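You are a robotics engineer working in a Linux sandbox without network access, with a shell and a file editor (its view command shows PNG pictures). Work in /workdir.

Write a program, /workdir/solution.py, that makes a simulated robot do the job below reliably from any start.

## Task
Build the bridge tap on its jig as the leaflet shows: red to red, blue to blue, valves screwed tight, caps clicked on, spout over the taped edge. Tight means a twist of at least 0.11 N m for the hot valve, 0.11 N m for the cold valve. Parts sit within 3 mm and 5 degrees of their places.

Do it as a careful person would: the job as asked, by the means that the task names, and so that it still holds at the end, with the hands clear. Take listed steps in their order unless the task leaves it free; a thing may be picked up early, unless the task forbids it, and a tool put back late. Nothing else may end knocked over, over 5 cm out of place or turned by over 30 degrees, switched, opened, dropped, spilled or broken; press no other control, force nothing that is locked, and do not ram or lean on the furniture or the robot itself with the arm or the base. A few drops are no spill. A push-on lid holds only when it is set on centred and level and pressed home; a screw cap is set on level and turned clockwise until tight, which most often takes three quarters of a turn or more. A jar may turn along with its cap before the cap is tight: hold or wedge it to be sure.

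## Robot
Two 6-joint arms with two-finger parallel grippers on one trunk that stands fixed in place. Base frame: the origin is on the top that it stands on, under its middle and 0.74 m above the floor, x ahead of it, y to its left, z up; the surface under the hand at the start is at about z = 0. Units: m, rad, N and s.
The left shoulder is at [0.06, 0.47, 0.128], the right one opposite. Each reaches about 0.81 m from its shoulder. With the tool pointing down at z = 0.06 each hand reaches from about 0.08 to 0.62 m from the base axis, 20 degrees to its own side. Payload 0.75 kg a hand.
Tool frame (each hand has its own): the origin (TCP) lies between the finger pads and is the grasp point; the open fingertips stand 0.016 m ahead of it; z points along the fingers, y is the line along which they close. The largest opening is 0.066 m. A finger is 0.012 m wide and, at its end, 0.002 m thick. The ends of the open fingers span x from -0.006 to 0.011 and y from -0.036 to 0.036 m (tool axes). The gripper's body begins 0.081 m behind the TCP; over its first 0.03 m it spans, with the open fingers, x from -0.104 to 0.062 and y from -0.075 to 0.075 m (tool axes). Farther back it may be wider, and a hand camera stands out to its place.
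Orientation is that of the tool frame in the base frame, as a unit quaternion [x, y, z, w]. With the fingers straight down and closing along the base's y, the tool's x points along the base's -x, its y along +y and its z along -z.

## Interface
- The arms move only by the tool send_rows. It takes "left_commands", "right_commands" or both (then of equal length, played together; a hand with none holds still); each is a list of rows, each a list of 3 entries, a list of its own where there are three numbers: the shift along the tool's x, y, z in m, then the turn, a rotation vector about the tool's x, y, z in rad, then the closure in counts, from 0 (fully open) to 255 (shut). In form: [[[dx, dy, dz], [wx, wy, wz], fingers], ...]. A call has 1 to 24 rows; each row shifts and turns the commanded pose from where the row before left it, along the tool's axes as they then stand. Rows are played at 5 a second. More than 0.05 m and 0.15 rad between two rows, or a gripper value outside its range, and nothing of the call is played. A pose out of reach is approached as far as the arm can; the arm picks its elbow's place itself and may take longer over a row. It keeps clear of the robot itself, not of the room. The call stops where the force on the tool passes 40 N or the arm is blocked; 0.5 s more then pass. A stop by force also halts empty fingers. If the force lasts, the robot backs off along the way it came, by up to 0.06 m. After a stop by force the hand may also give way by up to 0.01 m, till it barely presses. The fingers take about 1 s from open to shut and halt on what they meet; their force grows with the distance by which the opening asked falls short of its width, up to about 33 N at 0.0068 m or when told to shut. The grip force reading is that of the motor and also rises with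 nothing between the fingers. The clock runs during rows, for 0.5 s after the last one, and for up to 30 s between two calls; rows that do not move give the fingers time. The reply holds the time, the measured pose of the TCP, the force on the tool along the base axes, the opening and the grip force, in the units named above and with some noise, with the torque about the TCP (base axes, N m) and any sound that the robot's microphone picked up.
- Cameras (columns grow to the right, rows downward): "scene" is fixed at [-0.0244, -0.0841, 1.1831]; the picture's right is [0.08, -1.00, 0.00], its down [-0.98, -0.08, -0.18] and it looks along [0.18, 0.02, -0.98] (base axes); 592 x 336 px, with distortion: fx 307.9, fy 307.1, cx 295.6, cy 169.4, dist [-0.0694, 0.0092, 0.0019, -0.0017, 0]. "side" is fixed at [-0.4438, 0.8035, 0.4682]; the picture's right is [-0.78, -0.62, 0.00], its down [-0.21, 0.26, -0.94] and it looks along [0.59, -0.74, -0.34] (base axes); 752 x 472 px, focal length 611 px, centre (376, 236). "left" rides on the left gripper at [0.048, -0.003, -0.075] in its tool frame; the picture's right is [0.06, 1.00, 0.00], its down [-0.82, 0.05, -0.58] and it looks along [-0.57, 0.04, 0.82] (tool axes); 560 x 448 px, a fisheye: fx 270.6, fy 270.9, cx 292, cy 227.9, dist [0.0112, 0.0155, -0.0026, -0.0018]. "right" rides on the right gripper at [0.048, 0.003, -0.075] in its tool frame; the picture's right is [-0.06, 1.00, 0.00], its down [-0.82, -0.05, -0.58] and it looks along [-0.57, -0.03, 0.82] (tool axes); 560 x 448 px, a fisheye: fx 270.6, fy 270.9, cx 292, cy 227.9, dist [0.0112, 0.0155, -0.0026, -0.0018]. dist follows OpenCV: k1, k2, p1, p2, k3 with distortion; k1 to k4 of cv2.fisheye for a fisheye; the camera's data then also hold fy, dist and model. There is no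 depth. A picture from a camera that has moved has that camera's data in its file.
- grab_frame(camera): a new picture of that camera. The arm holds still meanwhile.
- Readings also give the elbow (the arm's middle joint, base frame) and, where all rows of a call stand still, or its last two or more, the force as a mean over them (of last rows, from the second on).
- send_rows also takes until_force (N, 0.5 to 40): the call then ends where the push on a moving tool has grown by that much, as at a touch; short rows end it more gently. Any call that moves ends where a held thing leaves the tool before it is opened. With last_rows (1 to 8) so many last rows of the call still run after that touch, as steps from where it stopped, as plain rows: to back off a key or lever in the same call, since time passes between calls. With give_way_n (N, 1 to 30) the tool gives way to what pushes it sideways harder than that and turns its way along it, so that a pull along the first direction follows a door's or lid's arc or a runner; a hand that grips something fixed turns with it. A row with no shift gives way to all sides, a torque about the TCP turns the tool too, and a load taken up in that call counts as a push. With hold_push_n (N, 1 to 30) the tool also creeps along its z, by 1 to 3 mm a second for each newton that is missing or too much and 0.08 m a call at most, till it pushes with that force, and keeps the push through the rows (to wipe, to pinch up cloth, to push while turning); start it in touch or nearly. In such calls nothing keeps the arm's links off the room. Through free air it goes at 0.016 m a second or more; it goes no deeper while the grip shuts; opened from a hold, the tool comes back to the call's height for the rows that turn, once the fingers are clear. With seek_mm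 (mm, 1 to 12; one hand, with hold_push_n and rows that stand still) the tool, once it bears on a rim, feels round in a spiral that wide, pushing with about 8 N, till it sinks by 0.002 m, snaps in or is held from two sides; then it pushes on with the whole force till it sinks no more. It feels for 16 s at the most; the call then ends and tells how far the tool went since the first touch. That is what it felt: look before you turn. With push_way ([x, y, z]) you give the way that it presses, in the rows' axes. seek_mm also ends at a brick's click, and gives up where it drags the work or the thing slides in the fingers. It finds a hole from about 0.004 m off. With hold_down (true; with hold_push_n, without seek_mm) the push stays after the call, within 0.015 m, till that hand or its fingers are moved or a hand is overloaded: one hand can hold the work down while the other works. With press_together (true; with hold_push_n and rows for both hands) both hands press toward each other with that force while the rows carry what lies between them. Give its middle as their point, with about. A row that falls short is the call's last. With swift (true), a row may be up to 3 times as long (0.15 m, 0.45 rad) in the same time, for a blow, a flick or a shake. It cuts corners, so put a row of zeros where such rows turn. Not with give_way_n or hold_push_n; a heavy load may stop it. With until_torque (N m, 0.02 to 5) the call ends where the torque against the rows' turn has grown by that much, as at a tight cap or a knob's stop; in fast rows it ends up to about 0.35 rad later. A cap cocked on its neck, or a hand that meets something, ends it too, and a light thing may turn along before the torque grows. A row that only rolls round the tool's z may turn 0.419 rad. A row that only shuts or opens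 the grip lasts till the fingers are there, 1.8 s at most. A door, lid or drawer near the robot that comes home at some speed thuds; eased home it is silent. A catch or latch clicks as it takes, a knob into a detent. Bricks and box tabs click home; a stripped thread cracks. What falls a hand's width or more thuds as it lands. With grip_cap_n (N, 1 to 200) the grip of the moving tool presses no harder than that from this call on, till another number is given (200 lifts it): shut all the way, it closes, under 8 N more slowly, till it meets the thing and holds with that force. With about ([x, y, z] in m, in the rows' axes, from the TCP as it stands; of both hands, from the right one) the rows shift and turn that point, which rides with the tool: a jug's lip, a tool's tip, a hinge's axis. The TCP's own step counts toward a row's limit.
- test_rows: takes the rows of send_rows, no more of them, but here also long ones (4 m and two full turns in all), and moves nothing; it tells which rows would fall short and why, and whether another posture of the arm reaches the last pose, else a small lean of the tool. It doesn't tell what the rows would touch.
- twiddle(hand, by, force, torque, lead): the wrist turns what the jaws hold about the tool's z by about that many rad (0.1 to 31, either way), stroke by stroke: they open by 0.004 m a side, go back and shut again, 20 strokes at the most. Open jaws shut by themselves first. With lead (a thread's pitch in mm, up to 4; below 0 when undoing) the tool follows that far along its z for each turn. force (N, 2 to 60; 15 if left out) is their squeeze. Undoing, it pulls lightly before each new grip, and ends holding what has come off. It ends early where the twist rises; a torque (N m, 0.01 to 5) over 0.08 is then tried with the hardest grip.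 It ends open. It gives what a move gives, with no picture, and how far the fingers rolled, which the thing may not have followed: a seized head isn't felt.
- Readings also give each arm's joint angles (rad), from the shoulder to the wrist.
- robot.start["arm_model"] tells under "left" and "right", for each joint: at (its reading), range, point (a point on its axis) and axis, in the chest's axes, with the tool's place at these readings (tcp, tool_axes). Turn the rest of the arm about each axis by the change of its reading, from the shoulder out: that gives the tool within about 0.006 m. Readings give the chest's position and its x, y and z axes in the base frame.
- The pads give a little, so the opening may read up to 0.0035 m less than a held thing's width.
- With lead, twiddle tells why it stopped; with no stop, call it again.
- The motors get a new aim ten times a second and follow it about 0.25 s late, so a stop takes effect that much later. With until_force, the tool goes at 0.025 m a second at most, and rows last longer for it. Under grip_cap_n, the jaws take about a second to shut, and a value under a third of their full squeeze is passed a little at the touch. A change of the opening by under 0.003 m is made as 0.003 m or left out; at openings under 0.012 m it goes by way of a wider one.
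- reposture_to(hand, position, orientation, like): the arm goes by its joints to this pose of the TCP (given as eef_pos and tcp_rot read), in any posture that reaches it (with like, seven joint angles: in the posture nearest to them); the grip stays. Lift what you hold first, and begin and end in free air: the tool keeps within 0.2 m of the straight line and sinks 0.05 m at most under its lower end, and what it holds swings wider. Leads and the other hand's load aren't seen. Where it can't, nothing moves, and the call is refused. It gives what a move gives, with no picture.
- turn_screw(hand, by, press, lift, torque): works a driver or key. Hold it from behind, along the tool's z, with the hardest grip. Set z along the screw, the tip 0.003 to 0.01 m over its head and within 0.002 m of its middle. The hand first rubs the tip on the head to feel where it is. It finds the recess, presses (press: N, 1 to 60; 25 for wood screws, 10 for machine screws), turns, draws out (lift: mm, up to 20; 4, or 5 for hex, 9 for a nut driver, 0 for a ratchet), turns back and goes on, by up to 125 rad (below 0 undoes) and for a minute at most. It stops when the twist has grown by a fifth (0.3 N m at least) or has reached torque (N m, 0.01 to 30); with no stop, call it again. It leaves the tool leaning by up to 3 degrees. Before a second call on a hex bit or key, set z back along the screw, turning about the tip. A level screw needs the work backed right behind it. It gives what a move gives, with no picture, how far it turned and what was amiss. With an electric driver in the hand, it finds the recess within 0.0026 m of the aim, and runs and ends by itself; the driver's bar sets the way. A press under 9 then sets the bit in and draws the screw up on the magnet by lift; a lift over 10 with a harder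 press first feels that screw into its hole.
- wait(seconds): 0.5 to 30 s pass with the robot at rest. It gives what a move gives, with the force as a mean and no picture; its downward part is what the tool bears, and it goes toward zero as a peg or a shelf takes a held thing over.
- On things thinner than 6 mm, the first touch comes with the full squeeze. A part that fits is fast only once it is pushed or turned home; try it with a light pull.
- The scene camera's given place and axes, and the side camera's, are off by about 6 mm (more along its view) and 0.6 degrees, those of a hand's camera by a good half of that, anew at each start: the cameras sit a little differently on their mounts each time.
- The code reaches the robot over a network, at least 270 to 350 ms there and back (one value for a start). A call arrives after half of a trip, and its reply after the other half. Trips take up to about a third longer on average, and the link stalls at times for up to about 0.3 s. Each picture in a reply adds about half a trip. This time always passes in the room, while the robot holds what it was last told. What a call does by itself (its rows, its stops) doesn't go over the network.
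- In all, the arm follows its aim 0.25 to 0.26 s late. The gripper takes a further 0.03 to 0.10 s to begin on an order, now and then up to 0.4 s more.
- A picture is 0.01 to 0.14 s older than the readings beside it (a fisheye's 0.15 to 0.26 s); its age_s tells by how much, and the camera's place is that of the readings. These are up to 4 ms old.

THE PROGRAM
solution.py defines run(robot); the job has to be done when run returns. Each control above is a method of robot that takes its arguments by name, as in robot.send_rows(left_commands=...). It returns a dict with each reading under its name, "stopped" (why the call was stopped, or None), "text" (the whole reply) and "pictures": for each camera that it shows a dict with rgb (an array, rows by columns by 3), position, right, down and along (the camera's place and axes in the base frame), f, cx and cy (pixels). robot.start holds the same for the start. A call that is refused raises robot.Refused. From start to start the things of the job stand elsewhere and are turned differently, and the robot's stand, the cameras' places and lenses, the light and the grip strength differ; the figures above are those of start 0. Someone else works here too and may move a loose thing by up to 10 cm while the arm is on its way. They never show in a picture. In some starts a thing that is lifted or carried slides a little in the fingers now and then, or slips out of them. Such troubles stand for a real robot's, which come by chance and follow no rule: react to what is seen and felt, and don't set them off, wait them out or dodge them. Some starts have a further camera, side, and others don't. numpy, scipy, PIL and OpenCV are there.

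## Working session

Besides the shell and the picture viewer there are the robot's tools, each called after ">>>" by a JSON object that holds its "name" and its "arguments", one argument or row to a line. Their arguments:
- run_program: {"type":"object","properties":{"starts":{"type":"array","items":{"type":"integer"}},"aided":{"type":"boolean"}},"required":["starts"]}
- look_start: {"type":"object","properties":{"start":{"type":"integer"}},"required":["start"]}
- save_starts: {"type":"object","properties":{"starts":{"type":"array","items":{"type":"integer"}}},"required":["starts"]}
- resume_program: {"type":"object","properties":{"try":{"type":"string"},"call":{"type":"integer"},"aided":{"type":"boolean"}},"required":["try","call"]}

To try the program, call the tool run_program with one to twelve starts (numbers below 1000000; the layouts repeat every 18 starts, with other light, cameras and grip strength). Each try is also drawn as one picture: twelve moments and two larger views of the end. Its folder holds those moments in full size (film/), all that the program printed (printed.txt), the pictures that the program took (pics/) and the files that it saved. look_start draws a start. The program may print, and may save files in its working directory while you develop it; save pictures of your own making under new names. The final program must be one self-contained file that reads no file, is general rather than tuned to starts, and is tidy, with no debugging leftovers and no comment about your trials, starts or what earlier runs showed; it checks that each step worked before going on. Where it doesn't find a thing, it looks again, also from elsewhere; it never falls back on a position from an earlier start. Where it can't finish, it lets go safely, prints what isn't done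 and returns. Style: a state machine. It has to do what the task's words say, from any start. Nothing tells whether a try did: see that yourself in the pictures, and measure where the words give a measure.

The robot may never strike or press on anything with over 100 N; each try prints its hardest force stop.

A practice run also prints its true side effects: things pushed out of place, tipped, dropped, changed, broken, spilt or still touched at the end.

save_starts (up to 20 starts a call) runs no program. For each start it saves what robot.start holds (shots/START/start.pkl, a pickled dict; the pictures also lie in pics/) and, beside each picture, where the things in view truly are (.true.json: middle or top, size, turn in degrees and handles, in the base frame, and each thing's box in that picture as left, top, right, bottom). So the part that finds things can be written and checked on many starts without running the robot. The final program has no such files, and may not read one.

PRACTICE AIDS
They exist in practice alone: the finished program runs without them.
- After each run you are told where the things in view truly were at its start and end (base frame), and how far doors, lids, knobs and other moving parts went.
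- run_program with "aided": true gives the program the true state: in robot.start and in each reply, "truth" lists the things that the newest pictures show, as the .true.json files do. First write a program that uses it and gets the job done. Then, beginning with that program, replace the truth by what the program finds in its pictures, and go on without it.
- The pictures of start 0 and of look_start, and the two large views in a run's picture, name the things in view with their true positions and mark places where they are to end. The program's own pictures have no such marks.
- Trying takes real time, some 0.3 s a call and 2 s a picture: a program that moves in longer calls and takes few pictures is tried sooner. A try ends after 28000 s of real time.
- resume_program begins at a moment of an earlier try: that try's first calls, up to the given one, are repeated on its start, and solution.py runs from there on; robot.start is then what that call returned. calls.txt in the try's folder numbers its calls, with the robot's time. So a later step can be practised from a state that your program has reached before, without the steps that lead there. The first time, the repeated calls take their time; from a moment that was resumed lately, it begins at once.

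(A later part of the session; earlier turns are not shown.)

View /workdir/runs/024_start114/film.png

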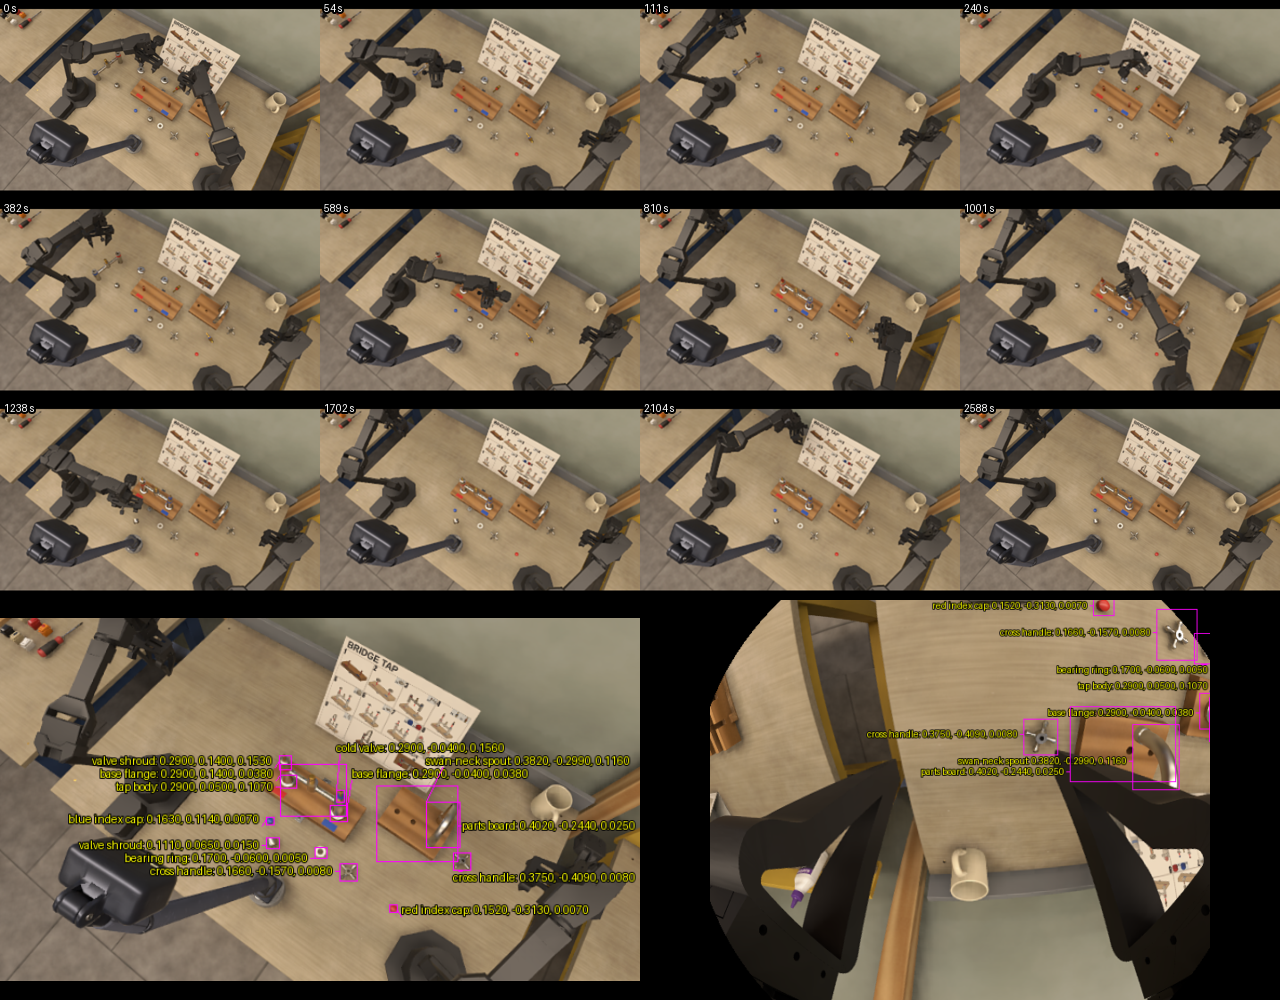

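View /workdir/runs/024_start111/film.png

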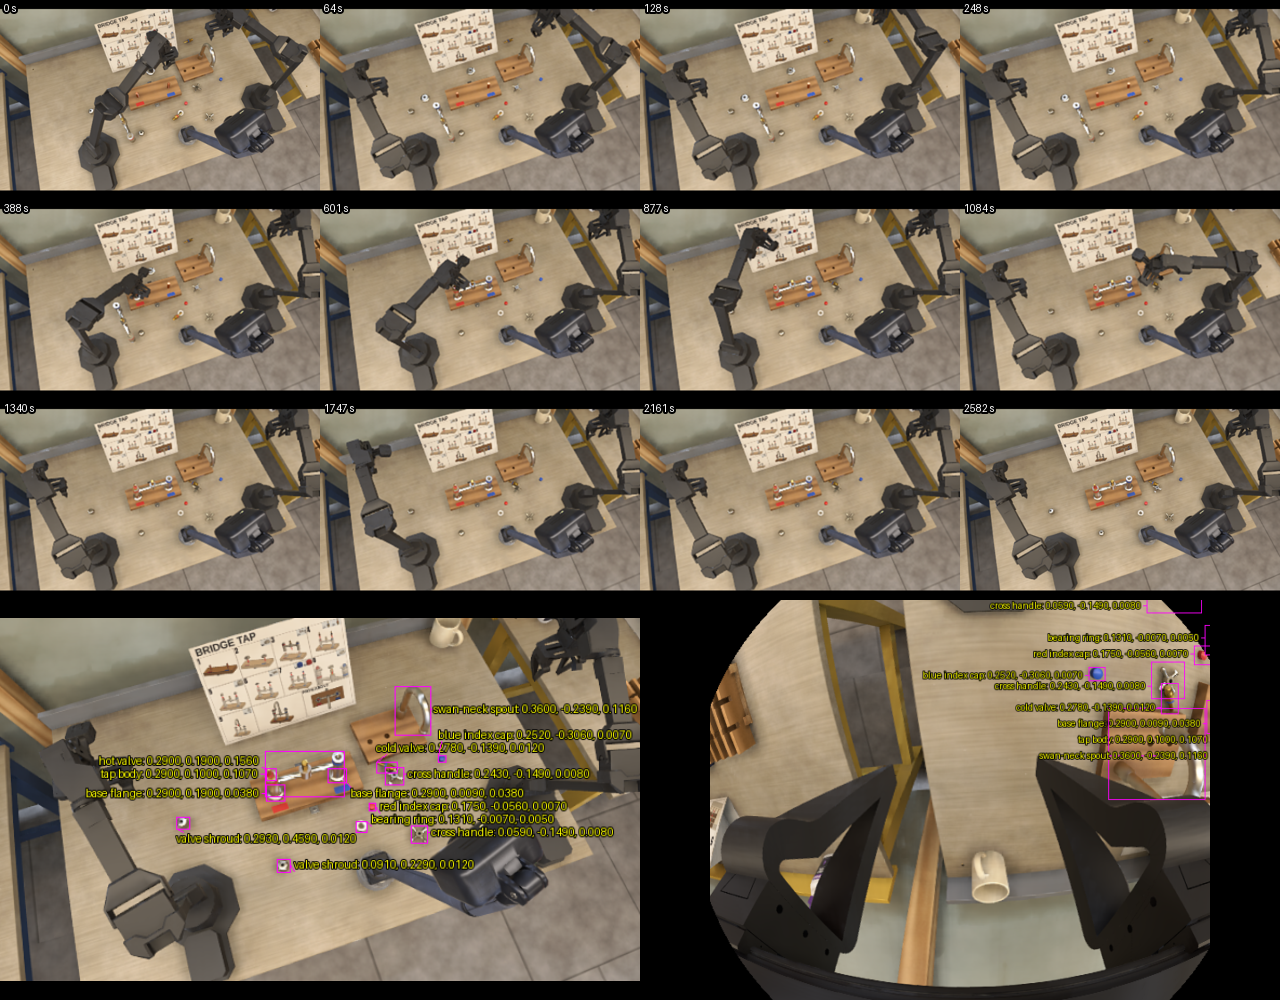

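```bash
cd /workdir; wc -l src/*.py; cat src/j_find.py
```

```text
   114 src/a_geometry.py
   152 src/b_shapes.py
   181 src/c_parts.py
   200 src/d_vision.py
   121 src/e_arm.py
   279 src/f_hand.py
    70 src/g_calibration.py
    68 src/h_sight.py
   167 src/i_grasp.py
   167 src/j_find.py
   621 src/k_job.py
  2140 total


# ---------------------------------------------------------------- finding things whose place is not known

DOUBTFUL, LIKELY, SURE = 0.5, 0.62, 0.8
BRASS_TINT = 0.1
TABLE_SPOTS = grid((-0.06, 0.66), (-0.56, 0.56), 0.02)


def scan(view, shape, poses, middle, reach, screens=()):
    """Slides a shape over its level from each pose (base frame), by up to the reach; gives scores with poses, best first."""
    back, eye, hits = inverse(view.pose), view.pose[:3, 3], []
    for pose in poses:
        old = apply(pose, middle) - eye
        for score, swung in slide_shape(view, shape, back @ pose, reach * view.focal[0] / length(old), 1, screens):
            new = apply(view.pose @ swung, middle) - eye
            hits.append((score, frame(new * old[2] / new[2] - old) @ pose))
    return sorted(hits, key=lambda hit: -hit[0])


def find_furniture(view, shape, middle, spots, yaws):
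    """The pose of a large thing that stands on the table, and how well it fits."""
    poses = [frame(spot) @ about_z(yaw * DEG) for spot in spots for yaw in yaws]
    near = [pose @ about_z(yaw * DEG) for _, pose in scan(view, shape, poses, middle, 0.09)[:8] for yaw in (-4, -2, 0, 2, 4)]
    fits = [fit_shape(view, shape, inverse(view.pose) @ pose, spread([20, 20, 10], [0.7, 0.7, 4]))
            for _, pose in scan(view, shape, near, middle, 0.025)[:6]]
    fit = max(fits, key=lambda fit: fit.score * min(fit.count / 100, 1))
    pose = view.pose @ fit.pose
    return shift(*pose[:2, 3]) @ about_z(heading(pose)), fit.score


FURNITURE = {
    "jig": (JIG, 0.03 * UP, grid((0.15, 0.45), (-0.3, 0.3), 0.15), range(-16, 17, 8), JIG_PIECES),
    "parts board": (PARTS_BOARD.joined(SPOUT.shape, SPOUT_ON_BOARD), 0.03 * UP, grid((0.2, 0.5), (-0.45, 0.45), 0.15),
                    range(0, 360, 9), PARTS_BOARD_PIECES),
    "leaflet": (LEAFLET, apply(LEAFLET_LEAN, 0.15 * UP), grid((0.4, 0.55), (-0.3, 0.3), 0.15), range(-12, 13, 6), LEAFLET_PIECES)}
CLEAR_WAY = turn((0, -8 * DEG, 0)) @ UP
VIEW_TURNS = np.array([tool_pose((0, 0, 0), yaw * DEG, tilt * DEG) for yaw in range(0, 360, 20) for tilt in range(-30, 51, 10)])


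def in_the_open(room, points, eyes, without):
    """Whether nothing of the room stands between each point and the eye."""
    shares = np.linspace(0.15, 1, 26)[:, None] ** 2
    line = points[..., None, :] + shares * (eyes - points)[..., None, :]
    return room.gaps(np.dstack([line, np.zeros(line.shape[:2])]), without, 0.01) > 0


def viewpoints(hand, point, distance, slant, without):
    """Tool poses from which the camera sees a point past the fingers, at about that slant from above, with their prices."""
    poses = np.vstack([VIEW_TURNS] * 3)
    ways = poses[:, :3, :3] @ CLEAR_WAY
    scales = np.repeat([1.0, 0.82, 1.2], len(VIEW_TURNS))
    eyes = point - distance * scales[:, None] * ways
    poses[:, :3, 3] = eyes - poses[:, :3, :3] @ hand.mount[:3, 3]
    joints = hand.joints_for(poses)
    good = np.nonzero(joint_margin(joints) > 0.06)[0]
    gaps = hand.gaps(joints[good], FULL_OPENING)
    prices = (4 * np.square(np.arccos(-ways[good, 2]) - slant) + 0.5 * (scales[good] != 1) + 3 * np.exp(-gaps / 0.012)
              + 0.8 * np.linalg.norm((joints[good] - hand.joints) * JOINT_SWEEP, axis=1)
              + 3 * ~in_the_open(hand.room, point, eyes[good], without))
    return [(price, hand, poses[i]) for price, i, gap in zip(prices, good, gaps) if gap > 0.012]


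def shown(view, room, spots, without):
    """Which spots a picture shows well enough to find a part there."""
    eye = view.pose[:3, 3]
    ways = spots - eye
    clear = (np.linalg.norm(ways, axis=1) < 0.43) & (unit(ways)[:, 2] < -0.6)
    for offset in grid((-0.02, 0.02), (-0.02, 0.02), 0.04):
        clear &= view.shows(spots + offset)
    clear[clear] = in_the_open(room, spots[clear] + 0.01 * UP, eye, without)
    return clear


def busy_spots(view, spots, height):
    """Those spots over which the picture has the most edges at that height, no two of them close together."""
    pixels = view.pixels_of(spots + height * UP)
    levels = view.sample(cv2.blur(view.sharp, (21, 21)), pixels[None])[0] * view.sees(pixels)
    chosen = []
    for i in np.argsort(-levels)[:np.count_nonzero(levels > 0.15)]:
        if all(length(pixels[i] - pixels[k]) > 26 for k in chosen):
            chosen.append(i)
    return spots[chosen]


def clutter_round(view, shape, pose):
    """The share of sharp pixels in a band round a shape's outline: a part that was taken for a smaller one has many."""
    outside = np.ones(view.sharp.shape, np.uint8)
    cv2.fillConvexPoly(outside, cv2.convexHull(np.rint(Contour(view, shape, pose).pixels).astype(np.int32)), 0)
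    distance = cv2.distanceTransform(outside, cv2.DIST_L2, 3)
    return float(view.sharp[(distance > 3) & (distance < 8)].mean())


def all_round(view, kind, pose):
    """How well the edges agree on all sides of a part, with the weakest third counted anew; a corner of a board fails this."""
    contour = Contour(view, kind.shape, pose, view.screens)
    offsets, level = contour.nearest_edges(view, 1.5)
    x, y = (contour.pixels - view.project(apply(pose, kind.middle))).T
    sectors = (np.arctan2(y, x) // (30 * DEG)).astype(int) % 12
    sums = np.bincount(sectors, level * np.exp(-0.5 * np.square(offsets / 0.7)), 12)
    means = np.sort(sums / np.maximum(np.bincount(sectors, minlength=12), 1))
    return means.mean() + means[:4].mean()


def band_contrast(view, pose):
    """Above 0 where the body has its red and its blue band at the ends where this pose has them."""
    return view.tint(apply(pose, BODY.mark)) - view.tint(apply(pose @ about_z(np.pi), BODY.mark))


def appraise(view, part, stray):
    """A part fitted anew, with its colour, and with a merit of about 1 where it is plain to see."""
    kind = part.kind
    pose, fit = sight_resting(view, part, stray)
    if kind is CAP and kind.toppled(pose):
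        pose, fit = right_way_up(view, Part(kind, pose), fit)
    if fit.count < 20:
        return Part(kind, pose, None, 0.0)
    merit, colour = fit.score / kind.clarity - 0.7 * clutter_round(view, kind.shape, fit.pose), None
    if kind.toppled(pose) and not upside_down(pose):
        merit = merit - 0.1 if kind.symmetry else min(merit, all_round(view, kind, fit.pose))
    if kind is BODY:
        contrast = band_contrast(view, pose)
        merit, pose = merit + 2 * min(abs(contrast), 0.15) - 0.2, pose @ about_z(np.pi * (contrast < 0))
    elif kind.mark is not None:
        tint = view.tint(apply(pose, kind.mark)) - BRASS_TINT * (kind is VALVE)
        merit, colour = merit * min(abs(tint) / 0.12, 1), "red" if tint > 0 else "blue"
    return Part(kind, pose, colour, merit)


def find_parts(view, spots, kinds, lost):
    """The parts that a picture seems to show on these spots, the surest first; the one that was lost may have toppled."""
    found = []
    for kind, stance in ((kind, stance) for kind in kinds for stance in kind.stances
                         if lost and kind is lost.kind or not kind.toppled(stance)):
        hits = []
        for spot in busy_spots(view, spots, apply(stance, kind.middle)[2]) if len(spots) else ():
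            size = view.pixel_size(spot)
            poses = [frame(spot) @ about_z(yaw) @ stance for yaw in kind.headings(stance, max(3 * size, 0.003))]
            hits += scan(view, kind.shape, poses, kind.middle, 24 * size, view.screens)[:2]
        for score, pose in sorted(hits, key=lambda hit: -hit[0])[:10]:
            part = Part(kind, pose)
            if score > 0.6 * kind.clarity and np.linalg.norm((spots - part.middle)[:, :2], axis=1).min() < 0.022:
                found.append(appraise(view, part, 2 * view.pixel_size(part.middle) / MM))
    best = []
    for part in sorted(found, key=lambda part: -part.merit):
        if part.merit > DOUBTFUL and not any(map(part.clashes, best)):
            best.append(part)
    return best


def find_standing_spout(view, board, any_way):
    """The spout on the peg of its board, turned as it is handed out or else any way that fits."""
    peg = frame((board @ SPOUT_ON_BOARD)[:3, 3])
    poses = [peg @ about_z(yaw * DEG) @ inverse(peg) @ board @ SPOUT_ON_BOARD for yaw in range(0, 360, 10)]
    return max((appraise(view, Part(SPOUT, pose), 3) for pose in poses), key=lambda part: part.merit) if any_way \
        else Part(SPOUT, poses[0])


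def resting_spots(hands, levels):
    """Spots that a hand can reach on those levels of the table and the boards."""
    spots = np.vstack([TABLE_SPOTS + level * UP for level in levels])
    reach = np.min([np.linalg.norm((spots - hand.linkage.shoulder)[:, :2], axis=1) for hand in hands], axis=0)
    room = hands[0].room
    loose = ["table", *(owner for owner in room.things if isinstance(owner, Part))]
    below, low, high = (room.gaps(np.column_stack([spots + height * UP, np.zeros(len(spots))])[:, None], loose)
                        for height in (-0.002, 0.01, 0.05))
    return spots[(reach < 0.68) & (np.minimum(low, high) > 0.004) & ((below < 0) | (spots[:, 2] == 0))]
```

```bash
cd /workdir; cat runs/024_start114/printed.txt; echo ------; cat runs/024_start111/printed.txt; ls runs/024_start114/pics | wc -l; ls runs/024_start111/pics | wc -l
```

```text
base flange (blue): the part is not between the fingers
base flange (blue): the left arm did not arrive (stopped in row 6 (left hand): the held thing left the tool; the commanded pose is now the measured one)
base flange (blue): the part is not where it was
valve shroud (blue): the right arm did not arrive (stopped in row 10 (right hand): the held thing left the tool; the commanded pose is now the measured one)
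valve shroud (blue): the part is not where it was
valve shroud (blue): no hand can bring the valve shroud to its place
valve shroud (blue): the part is not to be seen
valve shroud (blue): the part is not to be seen
valve shroud (blue): the part is not to be seen
valve shroud (blue): the part is not to be seen
Not done: valve shroud (blue), cross handle (red), cross handle (blue), index cap (red), index cap (blue), bearing ring, spout
------
valve (blue): the left arm did not arrive (stopped in row 20 (left hand): the held thing left the tool; the commanded pose is now the measured one)
valve (blue): the part is not to be seen
valve (blue): the part is not to be seen
valve (blue): the part is not to be seen
valve (blue): the part is not to be seen
valve (blue): the fingers do not get round the part
valve (blue): the part is not to be seen
Not done: valve (blue), valve shroud (red), valve shroud (blue), cross handle (red), cross handle (blue), index cap (red), index cap (blue), bearing ring, spout
484
518
```

```bash
cd /workdir; cat src/k_job.py
```

```text
# ---------------------------------------------------------------- the job, as a state machine

JIG_VIEWS = [(-0.03, 0.12, 0.26, -60, 10, 0), (0.02, 0.17, 0.25, -60, 10, -65), (-0.08, 0.06, 0.25, -60, 15, -100),
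             (-0.05, 0.0, 0.2, -20, 35, 0), (0.03, 0.03, 0.2, -70, 40, -10), (0.0, 0.07, 0.2, -100, 30, 20),
             (0.02, 0.12, 0.25, -70, 0, 50), (-0.1, 0.15, 0.25, -50, -5, 0)]
HOVER = 0.025
THREAD = 6 * np.pi
STROKE = 5 * np.pi / 3
TIGHT = 0.26
WRENCH_OPENING = 0.036
ROUGH, LEVEL, FINE = (1.0, 3.0, 2.0, 3.0), (1.0, 0.8, 2.0, 3.0), (0.4, 2.0, 1.0, 1.5)
PATIENCE = 7
PROBES = [(0, 0), (0, 0), (1, 0), (-1, 0), (0, 1), (0, -1)]
PARKING = [(0.28, 0.52, 0.3), (0.2, 0.68, 0.3)]


class Job:
    """Each state is a method that does one thing, checks it and gives the next state."""

    def __init__(self, robot):
        self.robot, self.room = robot, Room()
        self.room.put("table", TABLE_PIECES)
        self.room.put("fixtures", FIXED_PIECES)
        self.hands = [Hand(robot, side, self.room) for side in ("left", "right")]
        for hand in self.hands:
            self.room.put(hand, FOOT_PIECES, frame(hand.linkage.shoulder))
        self.steps, self.parts, self.furniture = leaflet_steps(), [], {}
        self.hand, self.step, self.scene_error = self.hands[0], self.steps[0], np.eye(4)
        self.jig = self.move = self.held = self.seat = self.aim = self.lost = None
        self.unseen, self.boards, self.probes, self.second_look, self.second_try = [], [], [], False, False

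    def run(self):
        state = self.overview
        while state:
            try:
                state = state()
            except Trouble as trouble:
                state = self.recover if self.count(trouble) else self.give_up

    def count(self, trouble):
        print(f"{self.step.name}: {trouble}")
        self.step.troubles += 1
        return self.step.troubles < PATIENCE

    # ---- what is known

    @property
    def part(self):
        return self.step.part

    def place(self, part, pose):
        part.pose = pose
        self.room.put(part, part.kind.pieces, pose)

    def remember(self, part, sure):
        part.sure = sure
        self.parts.append(part)
        self.place(part, part.pose)
        return part

    def forget(self, part):
        self.parts.remove(part)
        self.room.drop(part)

    def seated(self):
        return [step.part for step in self.steps if step.done]

    def loose(self, step):
        """The loose parts that would surely do for a step, the plainest first, and how many such steps are left."""
        wanted = (step.kind, step.colour)
        parts = [part for part in self.parts if (part.kind, part.colour) == wanted and part.sure and part not in self.seated()]
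        return (sorted(parts, key=lambda part: -part.merit),
                sum((other.kind, other.colour) == wanted and not other.done for other in self.steps))

    def missing(self):
        """The kinds of which too few parts are known."""
        short = [step.kind for step, (parts, count) in zip(self.steps, map(self.loose, self.steps)) if len(parts) < count]
        return list(dict.fromkeys(short))

    def take_stock(self, sightings, level):
        """Notes each sighting unless a plainer one speaks against it; it is sure if its merit is over the level."""
        for part in sorted(sightings, key=lambda part: -part.merit):
            rivals = list(filter(part.clashes, self.parts))
            free = self.room.gaps(np.append(part.middle, 0)[None, None], ["table", *self.parts])[0] > 0
            if free and all(rival.merit < part.merit and rival not in self.seated() for rival in rivals):
                for rival in rivals:
                    self.forget(rival)
                self.remember(part, part.merit > level or any(rival.sure and rival.kind is part.kind for rival in rivals))

    def hosts(self):
        return ["jig"] + [part for part in self.seated() if part.kind is BODY or over(part.pose, self.jig @ self.step.seat)]

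    def assembly(self):
        shape = JIG
        for part in self.seated():
            shape = shape.joined(part.kind.shape, inverse(self.jig) @ part.pose)
        return shape

    # ---- moving the hands

    def park(self, hand, place=PARKING[0]):
        goal = tool_pose(np.array(place) * [1, np.sign(hand.linkage.shoulder[1]), 1], 0)
        if length(hand.pose[:3, 3] - goal[:3, 3]) > 0.03:
            hand.travel(goal, rest=0)

    def use(self, hand):
        for other in self.hands:
            if other is not hand:
                self.park(other)
        self.hand = hand
        return hand

    def look_at(self, point, distance, slant=0.0, without=()):
        """Brings a hand's camera to where it sees a point; after a trouble the choice of the place varies."""
        chance = np.random.default_rng(self.step.troubles)
        choices = [(price + 0.4 * (hand is not self.hand) + min(self.step.troubles, 1) * chance.random(), hand, pose)
                   for each in self.hands for price, hand, pose in viewpoints(each, point, distance, slant, ["table", *without])]
        for _, hand, pose in sorted(choices, key=lambda choice: choice[0])[:6]:
            if self.use(hand).way_to(pose):
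                if hand.closure:
                    hand.set_opening(FULL_OPENING)
                hand.travel(pose)
                return True
        return False

    def look_at_part(self, part, slant, without=()):
        return self.look_at(part.middle, 0.145 + 1.4 * part.kind.span, slant, [part, *without])

    # ---- states: getting to know the table

    def overview(self):
        """Finds the large things in the picture from above, with both arms out of the way."""
        for hand in self.hands:
            self.park(hand, PARKING[self.step.troubles % 2])
        view = View(self.robot.grab_frame(camera="scene")["pictures"]["scene"])
        view.pose = self.scene_error @ view.told
        for name in FURNITURE if self.jig is None else ["parts board"]:
            shape, middle, spots, yaws, pieces = FURNITURE[name]
            pose, score = find_furniture(view, shape, middle, spots, yaws)
            if score > 0.55:
                self.furniture[name] = pose
                self.room.put(name, pieces, pose)
        if len(self.furniture) < len(FURNITURE):
            raise Trouble("the jig, the parts board or the leaflet is not to be seen")
        if SPOUT in self.missing():
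            self.take_stock([find_standing_spout(view, self.furniture["parts board"], self.lost is not None)],
                            np.inf if self.lost else -np.inf)
        large = [kind for kind in (BODY, SPOUT) if kind in self.missing()]
        self.take_stock(find_parts(view, TABLE_SPOTS, large, self.lost)[:3], np.inf)
        return self.calibrate if self.jig is None else self.start_search()

    def calibrate(self):
        calibration = Calibration(self.hands, self.furniture["jig"])
        for hand in self.hands:
            self.use(hand)
            side = np.sign(hand.linkage.shoulder[1])
            for x, y, z, yaw, tilt, roll in JIG_VIEWS:
                pose = tool_pose(apply(calibration.jig, (x, side * y, z)), side * yaw * DEG, tilt * DEG, side * roll * DEG)
                if hand.way_to(pose):
                    hand.travel(pose)
                    view = hand.look()
                    if len(calibration.mounts[hand]) < 2:
                        calibration.add_fingers(hand, view)
                    calibration.add_jig(hand, view, JIG)
        if min(map(len, calibration.sightings.values())) < 4:
            raise Trouble("the hands' cameras do not find the jig")
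        self.jig = calibration.jig
        self.scene_error = self.jig @ inverse(self.furniture["jig"])
        for name, pose in self.furniture.items():
            self.furniture[name] = self.scene_error @ pose
            self.room.put(name, FURNITURE[name][-1], self.furniture[name])
        for part in self.parts:
            self.place(part, self.scene_error @ part.pose)
        return self.start_search()

    def start_search(self):
        """While parts are unknown, the hands keep as high over the table as a small part stands."""
        self.unseen = resting_spots(self.hands, [0])
        self.boards = resting_spots(self.hands, [BOARD_TOP, PARTS_BOARD_TOP]) if self.lost else []
        self.room.put("table", TABLE_PIECES, shift(z=0.025))
        return self.search

    def hunches(self):
        """The doubtful sightings that may be of a missing part; in the end, one of another kind may be too."""
        missing = self.missing()
        parts = [part for part in self.parts if not part.sure and (part.kind in missing or missing and not len(self.unseen))]
        return sorted(parts, key=lambda part: (part.kind not in missing, -part.merit))

    def search(self):
        """Looks at one more stretch of the table, near where a part was lost first, till all the parts are known."""
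        spots, lost = self.unseen, self.lost
        if any(lost or not len(spots) or part.kind is BODY for part in self.hunches()):
            return self.examine
        if not self.missing() or not len(spots) + len(self.boards):
            return self.choose
        if not len(spots):
            spots, self.boards = self.boards, []
        apart = np.linalg.norm(spots[:, None] - spots, axis=2)
        worth = np.exp(-np.linalg.norm((spots - lost.middle)[:, :2], axis=1) / 0.08) if lost else np.ones(len(spots))
        best = (np.exp(-(apart / 0.13) ** 4) @ worth).argmax()
        left = apart[best] > 0.03
        if self.look_at(spots[best] + 0.01 * UP, 0.3):
            view = self.hand.look()
            clear = shown(view, self.room, spots, ["table"])
            kinds = self.missing() if lost else list(dict.fromkeys(SMALL_KINDS + self.missing()))
            self.take_stock(find_parts(view, spots[clear], kinds, lost), np.inf if lost else SURE)
            left &= ~clear
        self.unseen = spots[left]
        return self.search

    def examine(self):
        """Takes a close look at a doubtful sighting; what shows there replaces it."""
        part = self.hunches()[0]
        seen = self.look_at_part(part, (42 if part.kind.toppled(part.pose) else 30) * DEG)
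        self.forget(part)
        if seen:
            view, sightings = self.hand.look(), []
            if part.kind in SMALL_KINDS:
                level = apply(part.pose, part.kind.balls[:, :3])[:, 2].min()
                spots = grid((-0.02, 0.02), (-0.02, 0.02), 0.02) + [*part.middle[:2], level * (level > 0.012)]
                sightings = find_parts(view, spots, SMALL_KINDS, self.lost)
            self.take_stock([each for each in (appraise(view, part, 12), *sightings) if each.merit > LIKELY], LIKELY)
        return self.search

    # ---- states: fetching a part

    def choose(self):
        self.room.put("table", TABLE_PIECES)
        for part in [part for part in self.parts if not part.sure]:
            self.forget(part)
        left = [step for step in self.steps if not step.done]
        if not left:
            return self.finish
        self.step, lost, self.lost = left[0], self.lost, None
        parts, count = self.loose(self.step)
        self.step.part = max(parts[:count], key=lambda part: part.pose[1, 3], default=None)
        if self.part is None:
            if lost and over(lost.pose, self.jig @ self.step.seat, 0.025):
                self.step.part = self.remember(lost, True)
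            raise Trouble("the part is not to be seen")
        return self.plan

    def plan(self):
        self.step.moves += 1
        if self.step.moves > 2 * PATIENCE:
            raise Trouble("the part gets no nearer to its place")
        self.move = plan_move(self.hands, self.part, self.jig @ self.step.seat, self.step.entry, self.hosts())
        return self.approach

    def approach(self):
        """Goes to stand off the part and measures it from there."""
        hand, part = self.use(self.move.hand), self.part
        hand.set_opening(self.move.opening)
        hand.travel(part.pose @ self.move.grip @ shift(z=-STAND_OFF))
        view = hand.look()
        pose, fit = sight_resting(view, part)
        if part.kind is CAP or part.kind is HANDLE and any(step.troubles for step in self.steps if step.kind is HANDLE):
            pose, fit = right_way_up(view, Part(part.kind, pose), fit)
        if fit.score < 0.68 * part.kind.clarity:
            raise Trouble("the part is not where it was")
        if part.kind is BODY and band_contrast(view, pose) < -0.1:
            pose = pose @ about_z(np.pi)
        if part.colour and {"red": 1, "blue": -1}[part.colour] * view.tint(apply(pose, part.kind.mark)) < -0.15:
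            raise Trouble("the part has the other colour")
        moved = np.linalg.norm(apply(pose, part.kind.balls[:, :3]) - apply(part.pose, part.kind.balls[:, :3]), axis=1).max()
        self.place(part, pose)
        return self.grasp if moved < 0.016 else self.plan

    def grasp(self):
        hand, part = self.hand, self.part
        goal = part.pose @ self.move.grip
        hand.glide(goal @ shift(z=-0.021), 0.01)
        hand.settle(goal @ shift(z=-0.021), PINCH, ROUGH, 2)
        hand.glide(shift(z=0.001) @ goal, 0.007)
        if length(hand.settle(goal, PINCH, LEVEL, 5)) > 0.005:
            raise Trouble("the fingers do not get round the part")
        self.held = inverse(hand.pose) @ part.pose
        self.held[1, 3] -= apply(self.held, UP * self.move.pinch.height)[1]
        hand.set_opening(0)
        self.check_grip()
        self.room.drop(part)
        self.hold(self.held)
        self.lift(0.042)
        self.check_grip()
        self.second_try = self.step.fast = self.step.tight = False
        return self.bring if self.move.final else self.set_down

    def lift(self, rise):
        """Raises the held part by so much, or till it is clear of what takes it if it is over its seat."""
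        pose, seat = self.hand.pose @ self.held, self.jig @ self.step.seat
        self.hand.back_off(max(seat[2, 3] + self.step.entry + HOVER - pose[2, 3], 0.002) if over(pose, seat) else rise, UP)

    def gripping(self):
        return self.hand.closure == 255 and -5 * MM < self.hand.opening - self.move.pinch.width < 3.5 * MM

    def carrying(self):
        return bool(self.hand.load) and self.gripping() and not self.clicked()

    def check_grip(self):
        if not self.gripping():
            raise Trouble("the part is not between the fingers")

    def hold(self, held):
        balls = self.part.kind.balls
        self.held, self.hand.load = held, [np.column_stack([apply(held, balls[:, :3]), balls[:, 3]])]

    def look_at_held(self):
        self.check_grip()
        view, height = self.hand.look(), (self.hand.pose @ self.held - self.move.goal)[2, 3]
        screens = [(self.assembly(), inverse(view.pose) @ shift(z=-0.002) @ self.jig)]
        held, fit = sight_held(view, self.hand, self.part.kind, self.held, height, screens)
        if fit.score < 0.55 * self.part.kind.clarity:
            raise Trouble("the part has shifted in the fingers")
        self.hold(held)
        return view

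    def goal_tool(self, goal):
        """The tool's pose that has the held part at a goal, turned as planned as far as the part's symmetry allows."""
        spin, period = spin_of(self.move.goal_grip @ self.held), self.part.kind.symmetry
        return goal @ about_z(np.round(spin / period) * period if period else spin) @ inverse(self.held)

    def set_down(self):
        """Sets the part down on a free spot, to take it anew from there."""
        hand, part, toppled = self.hand, self.part, self.part.kind.toppled(self.part.pose)
        hand.travel(shift(z=0.03) @ self.goal_tool(self.move.goal))
        self.look_at_held()
        goal = self.goal_tool(self.move.goal)
        hand.glide(shift(z=0.008) @ goal, 0.01)
        hand.settle(goal, PINCH, (4.0, 0.8, 2.0, 5.0), 4)
        self.let_go()
        self.place(part, self.move.goal @ about_z(spin_of(inverse(self.move.goal) @ part.pose)))
        return self.doubt() if toppled else self.plan

    def let_go(self):
        hand = self.hand
        self.place(self.part, hand.pose @ self.held)
        hand.load = []
        hand.relax()
        hand.set_opening(self.move.goal_opening)
        hand.back_off(0.012, UP)
        hand.back_off(STAND_OFF - 0.01)

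    # ---- states: putting a part on

    def bring(self):
        hand, step = self.hand, self.step
        hand.travel(shift(z=step.entry + HOVER) @ self.goal_tool(self.jig @ step.seat))
        self.probes = list(PROBES)
        return self.align

    def align(self):
        hand, step = self.hand, self.step
        view = self.look_at_held()
        screens = [(step.kind.shape, inverse(hand.mount) @ self.held)]
        self.seat = sight_assembly(view, self.assembly(), self.jig, self.jig @ step.seat, screens)[0] @ step.seat
        x, y = self.probes.pop(0)
        ahead = unit((hand.pose[:3, 0] + hand.pose[:3, 2]) * [1, 1, 0])
        self.aim = frame(MM * (x * ahead + y * np.cross(UP, ahead))) @ self.goal_tool(self.seat)
        hand.glide(shift(z=step.entry + 0.007) @ self.aim, 0.008)
        hand.settle(shift(z=step.entry + 0.004) @ self.aim, self.held[:3, 3], FINE, 6)
        return self.enter

    def height(self):
        """How far the held part's foot is above its seat."""
        return (self.hand.pose @ self.held)[2, 3] - self.seat[2, 3]

    def entered(self):
        return self.height() < self.step.entry - 0.0035

    def enter(self):
        hand, step = self.hand, self.step
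        for depth in (0.007, 0.006):
            hand.settle(shift(z=step.entry - depth) @ self.aim, self.held[:3, 3], FINE, 1)
            if self.entered():
                break
        else:
            if step.kind is not CAP:
                hand.press(8, seek_mm=3)
        if self.clicked():
            return self.release
        self.look_at_held()
        upright = angle_between((hand.pose @ self.held)[:3, 2], UP) < 5 * DEG or self.height() < step.entry - 0.009
        return self.insert if self.entered() and upright else self.withdraw

    def withdraw(self):
        self.check_grip()
        self.hand.back_off(max(self.step.entry + HOVER - self.height(), 0.002), UP)
        if not self.probes:
            raise Trouble("the part does not go on")
        return self.align

    def insert(self):
        hand, step = self.hand, self.step
        self.aim, stride = self.goal_tool(self.seat), 0.009
        while self.height() > step.rest + 0.005:
            before = self.height()
            hand.glide(shift(z=max(before - stride, step.rest + 0.001)) @ self.aim, 0.006)
            stride = 0.016
            if self.height() > before - 0.002:
                break
        for force in (12, 21, 29) if step.kind is CAP else (5, 12):
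            if self.clicked():
                break
            hand.press(force)
            if step.kind is not CAP and self.height() < step.rest + 0.002:
                break
        if force > 5:
            hand.press(1)
        if self.clicked():
            return self.release
        self.look_at_held()
        if self.height() > max(step.rest + 0.0035, min(step.entry - 0.012, 0.012)):
            return self.withdraw
        if step.kind in (HANDLE, SPOUT):
            hand.settle(shift(z=self.height()) @ self.goal_tool(self.seat), self.held[:3, 3], (1.0, 2.0, 2.0, 0.7), 2)
        return self.release

    def release(self):
        self.let_go()
        return self.revisit if self.step.kind is SPOUT else self.check

    def clicked(self):
        """Whether the cap of this step has been heard to snap home."""
        return self.step.kind is CAP and any("snap" in sound or "click" in sound for hand in self.hands for sound in hand.sounds)

    def click(self):
        """Presses a cap home with the shut fingers."""
        seat = self.jig @ self.step.seat
        hand, goal, way_out = plan_descent(self.hands, apply(seat, UP * (CAP.height + 0.006)), 0, FINGERTIP, (0, 7, 14))
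        self.use(hand).set_opening(0)
        hand.travel(way_out @ goal)
        goal = frame(self.drift(seat)) @ goal
        hand.glide(shift(z=0.004) @ goal, 0.012)
        hand.settle(goal, FINGERTIP, LEVEL, 3)
        for force in (6, 20, 30, 30):
            if not self.clicked():
                hand.press(force)
        hand.glide(shift(z=0.006) @ goal, 0.012, rest=0)
        hand.glide(way_out @ goal, 0.012)
        hand.set_opening(WRENCH_OPENING)
        if not self.clicked():
            raise Trouble("the cap does not click")
        return self.check

    def drift(self, seat):
        """How far a seat lies, as seen from here, from where it is taken to be."""
        view = self.hand.look()
        screens = [(self.part.kind.shape, inverse(view.pose) @ self.part.pose)]
        jig = sight_assembly(view, self.assembly(), self.jig, seat, screens)[0]
        return (jig @ inverse(self.jig) @ seat - seat)[:3, 3]

    def screw(self):
        seat = self.jig @ self.step.seat
        place = apply(seat, (0, 0, 0.035))
        hand, goal, way_out = plan_descent(self.hands, place, WRENCH_OPENING)
        self.use(hand).set_opening(WRENCH_OPENING)
        hand.travel(way_out @ goal)
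        goal = frame(self.drift(seat)) @ goal
        hand.glide(shift(z=0.006) @ goal, 0.012)

        def rolled():
            return spin_of(inverse(goal) @ hand.pose)

        turned, start = 0.0, -STROKE / 2
        for _ in range(9):
            hand.roll(start - rolled(), 0.41)
            hand.settle(goal @ about_z(rolled()), (0, 0, 0.012), (0.7, 0.8, 1.0, 20), 4)
            hand.set_opening(0)
            if not 0.016 < hand.opening < 0.024:
                raise Trouble("the fingers do not find the valve's flats")
            on_flats, before = hand.opening < 0.0195, rolled()
            quick = float(np.clip(THREAD - 2.5 - turned, 0, STROKE / 2 - before))
            stop = hand.roll(quick, 0.41, until_torque=0.08) or hand.roll(STROKE / 2 - before - quick, 0.08, until_torque=0.08)
            turned += rolled() - before
            tight = bool(stop) and on_flats and self.tighten()
            flats = rolled()
            hand.set_opening(WRENCH_OPENING)
            if tight:
                break
            start = -STROKE / 2 + (flats + (not on_flats) * np.pi / 6 + STROKE / 2 + 0.15) % (np.pi / 3) - 0.15
        else:
            raise Trouble("the valve does not come tight")
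        self.step.tight = True
        self.place(self.part, seat @ about_z(heading(hand.pose) + np.pi / 2 - heading(seat)))
        hand.roll(-rolled(), 0.41)
        hand.glide(shift(z=0.006) @ goal, 0.012, rest=0)
        hand.glide(way_out @ goal, 0.012)
        return self.check

    def tighten(self):
        """Turns on by small steps; tells whether the twist has risen to well over what counts as tight."""
        hand, twists = self.hand, [0.0]
        for count in range(12):
            hand.roll(0.035, 0.035)
            twists.append(hand.read("wrist_torque")[2])
            if min(twists[-2:]) > TIGHT - 0.04 and max(twists) > TIGHT + 0.02 or twists[-1] > TIGHT + 0.08:
                return True
            if count > 3 and max(twists[-2:]) < 0.1:
                break
        return False

    def check(self):
        """Measures how the part sits on its seat; a cap's click tells that it is home."""
        step, kind, seat = self.step, self.step.kind, self.jig @ self.step.seat
        if self.clicked():
            self.place(self.part, seat)
            return self.tick_off
        view, assembly = self.hand.look(), self.assembly()
        seat = seat if kind.symmetry else seat @ about_z(heading(self.part.pose) - heading(seat))
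        jig, fit = sight_assembly(view, assembly, self.jig, seat, [(kind.shape, inverse(view.pose) @ seat)])
        there = jig @ inverse(self.jig) @ seat
        pose, fit = sight_seated(view, kind, there, np.arange(0, step.entry + 0.004, 0.007), [(assembly, fit.pose)])
        offset = twist_of(inverse(there) @ pose)
        found, rise, spin = fit.score > 0.6 * kind.clarity, offset[2], wrap(offset[5], kind.symmetry or 2 * np.pi)
        if found:
            self.place(self.part, seat @ shift(z=max(rise, 0) * (rise > 2 * MM)) @ about_z(spin))
            step.fast |= kind in (VALVE, CAP) and rise < step.rest + 0.004
            if step.fast and not step.tight:
                return self.screw if kind is VALVE else self.click
            square = abs(spin) < 3.2 * DEG or kind not in (SPOUT, HANDLE) or kind is HANDLE and step.troubles > PATIENCE - 3
            if rise < 2 * MM and (step.tight or length(offset[3:5]) < 4.5 * DEG and square):
                return self.tick_off
        self.second_look = not self.second_look
        if self.second_look:
            return self.revisit
        if not found:
            return self.lose()
        step.tight = False
        return self.give_up if not self.count("the part does not sit right") else self.screw if step.fast else self.plan

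    def tick_off(self):
        self.step.done, self.second_look = True, False
        for hand in self.hands:
            hand.sounds = []
        return self.choose

    def revisit(self):
        """Gets another view of the seat, with the whole part in it."""
        if not self.look_at_part(Part(self.step.kind, self.jig @ self.step.seat), 40 * DEG, [self.part, *self.hosts()]):
            raise Trouble("no camera gets a view of the seat")
        return self.check

    # ---- states: after a trouble, and at the end

    def doubt(self):
        """Has the part looked at closely, since it may have rolled or tipped."""
        self.lost, self.step.part = self.part, None
        self.lost.sure = False
        return self.start_search()

    def lose(self):
        """Gives the part's place up and has it searched for."""
        if self.part:
            self.forget(self.part)
        self.lost = self.part or Part(self.step.kind, self.jig, self.step.colour)
        self.step.part = None
        return self.overview if self.step.kind in (BODY, SPOUT) else self.start_search()

    def recover(self):
        """Tries once more with a part that is still held; else frees the hand and finds out where the part is."""
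        if self.jig is None:
            return self.overview
        if self.carrying():
            self.lift(0.02)
            self.second_try = not self.second_try
            return self.put_back if not self.second_try else self.bring if self.move.final else self.set_down
        self.free_hand()
        return self.revisit if self.part and over(self.part.pose, self.jig @ self.step.seat, 0.025) else self.lose()

    def free_hand(self):
        hand = self.hand
        if hand.load:
            self.place(self.part, hand.pose @ self.held)
            hand.load = []
        if hand.closure == 255:
            hand.set_opening(max(self.move.opening, min(hand.opening + 0.012, FULL_OPENING)))
        hand.back_off(STAND_OFF)

    def put_back(self):
        """Sets the held part down by touch, where it was taken from or else on a free spot."""
        hand, part = self.hand, self.part
        homes = [] if over(part.pose, self.jig @ self.step.seat) else [part.pose]
        spins = np.arange(0, 2 * np.pi - 0.01, part.kind.symmetry or np.pi / 4)
        for spot in homes + free_spots(self.room, part)[:60]:
            for goal in (spot @ about_z(spin) @ inverse(self.held) for spin in spins):
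                joints = hand.joints_for(np.array([shift(z=0.012) @ goal, shift(z=0.045) @ goal]))
                if joint_margin(joints).min() > 0 and hand.gaps(joints, self.move.opening).min() > 0 \
                        and hand.way_to(shift(z=0.045) @ goal):
                    hand.travel(shift(z=0.045) @ goal)
                    hand.glide(shift(z=0.018) @ goal, 0.008)
                    for force in (4, 4):
                        hand.press(force)
                    self.free_hand()
                    self.place(part, spot)
                    return self.doubt()
        raise Trouble("there is no place to set the part down")

    def give_up(self):
        print("Not done: " + ", ".join(step.name for step in self.steps if not step.done))
        try:
            if self.carrying():
                self.lift(0.02)
                self.put_back()
            else:
                self.free_hand()
        except Trouble as trouble:
            print(trouble)
        return self.finish

    def finish(self):
        for hand in self.hands:
            try:
                self.park(hand)
            except Trouble as trouble:
                print(trouble)


def run(robot):
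    Job(robot).run()
```

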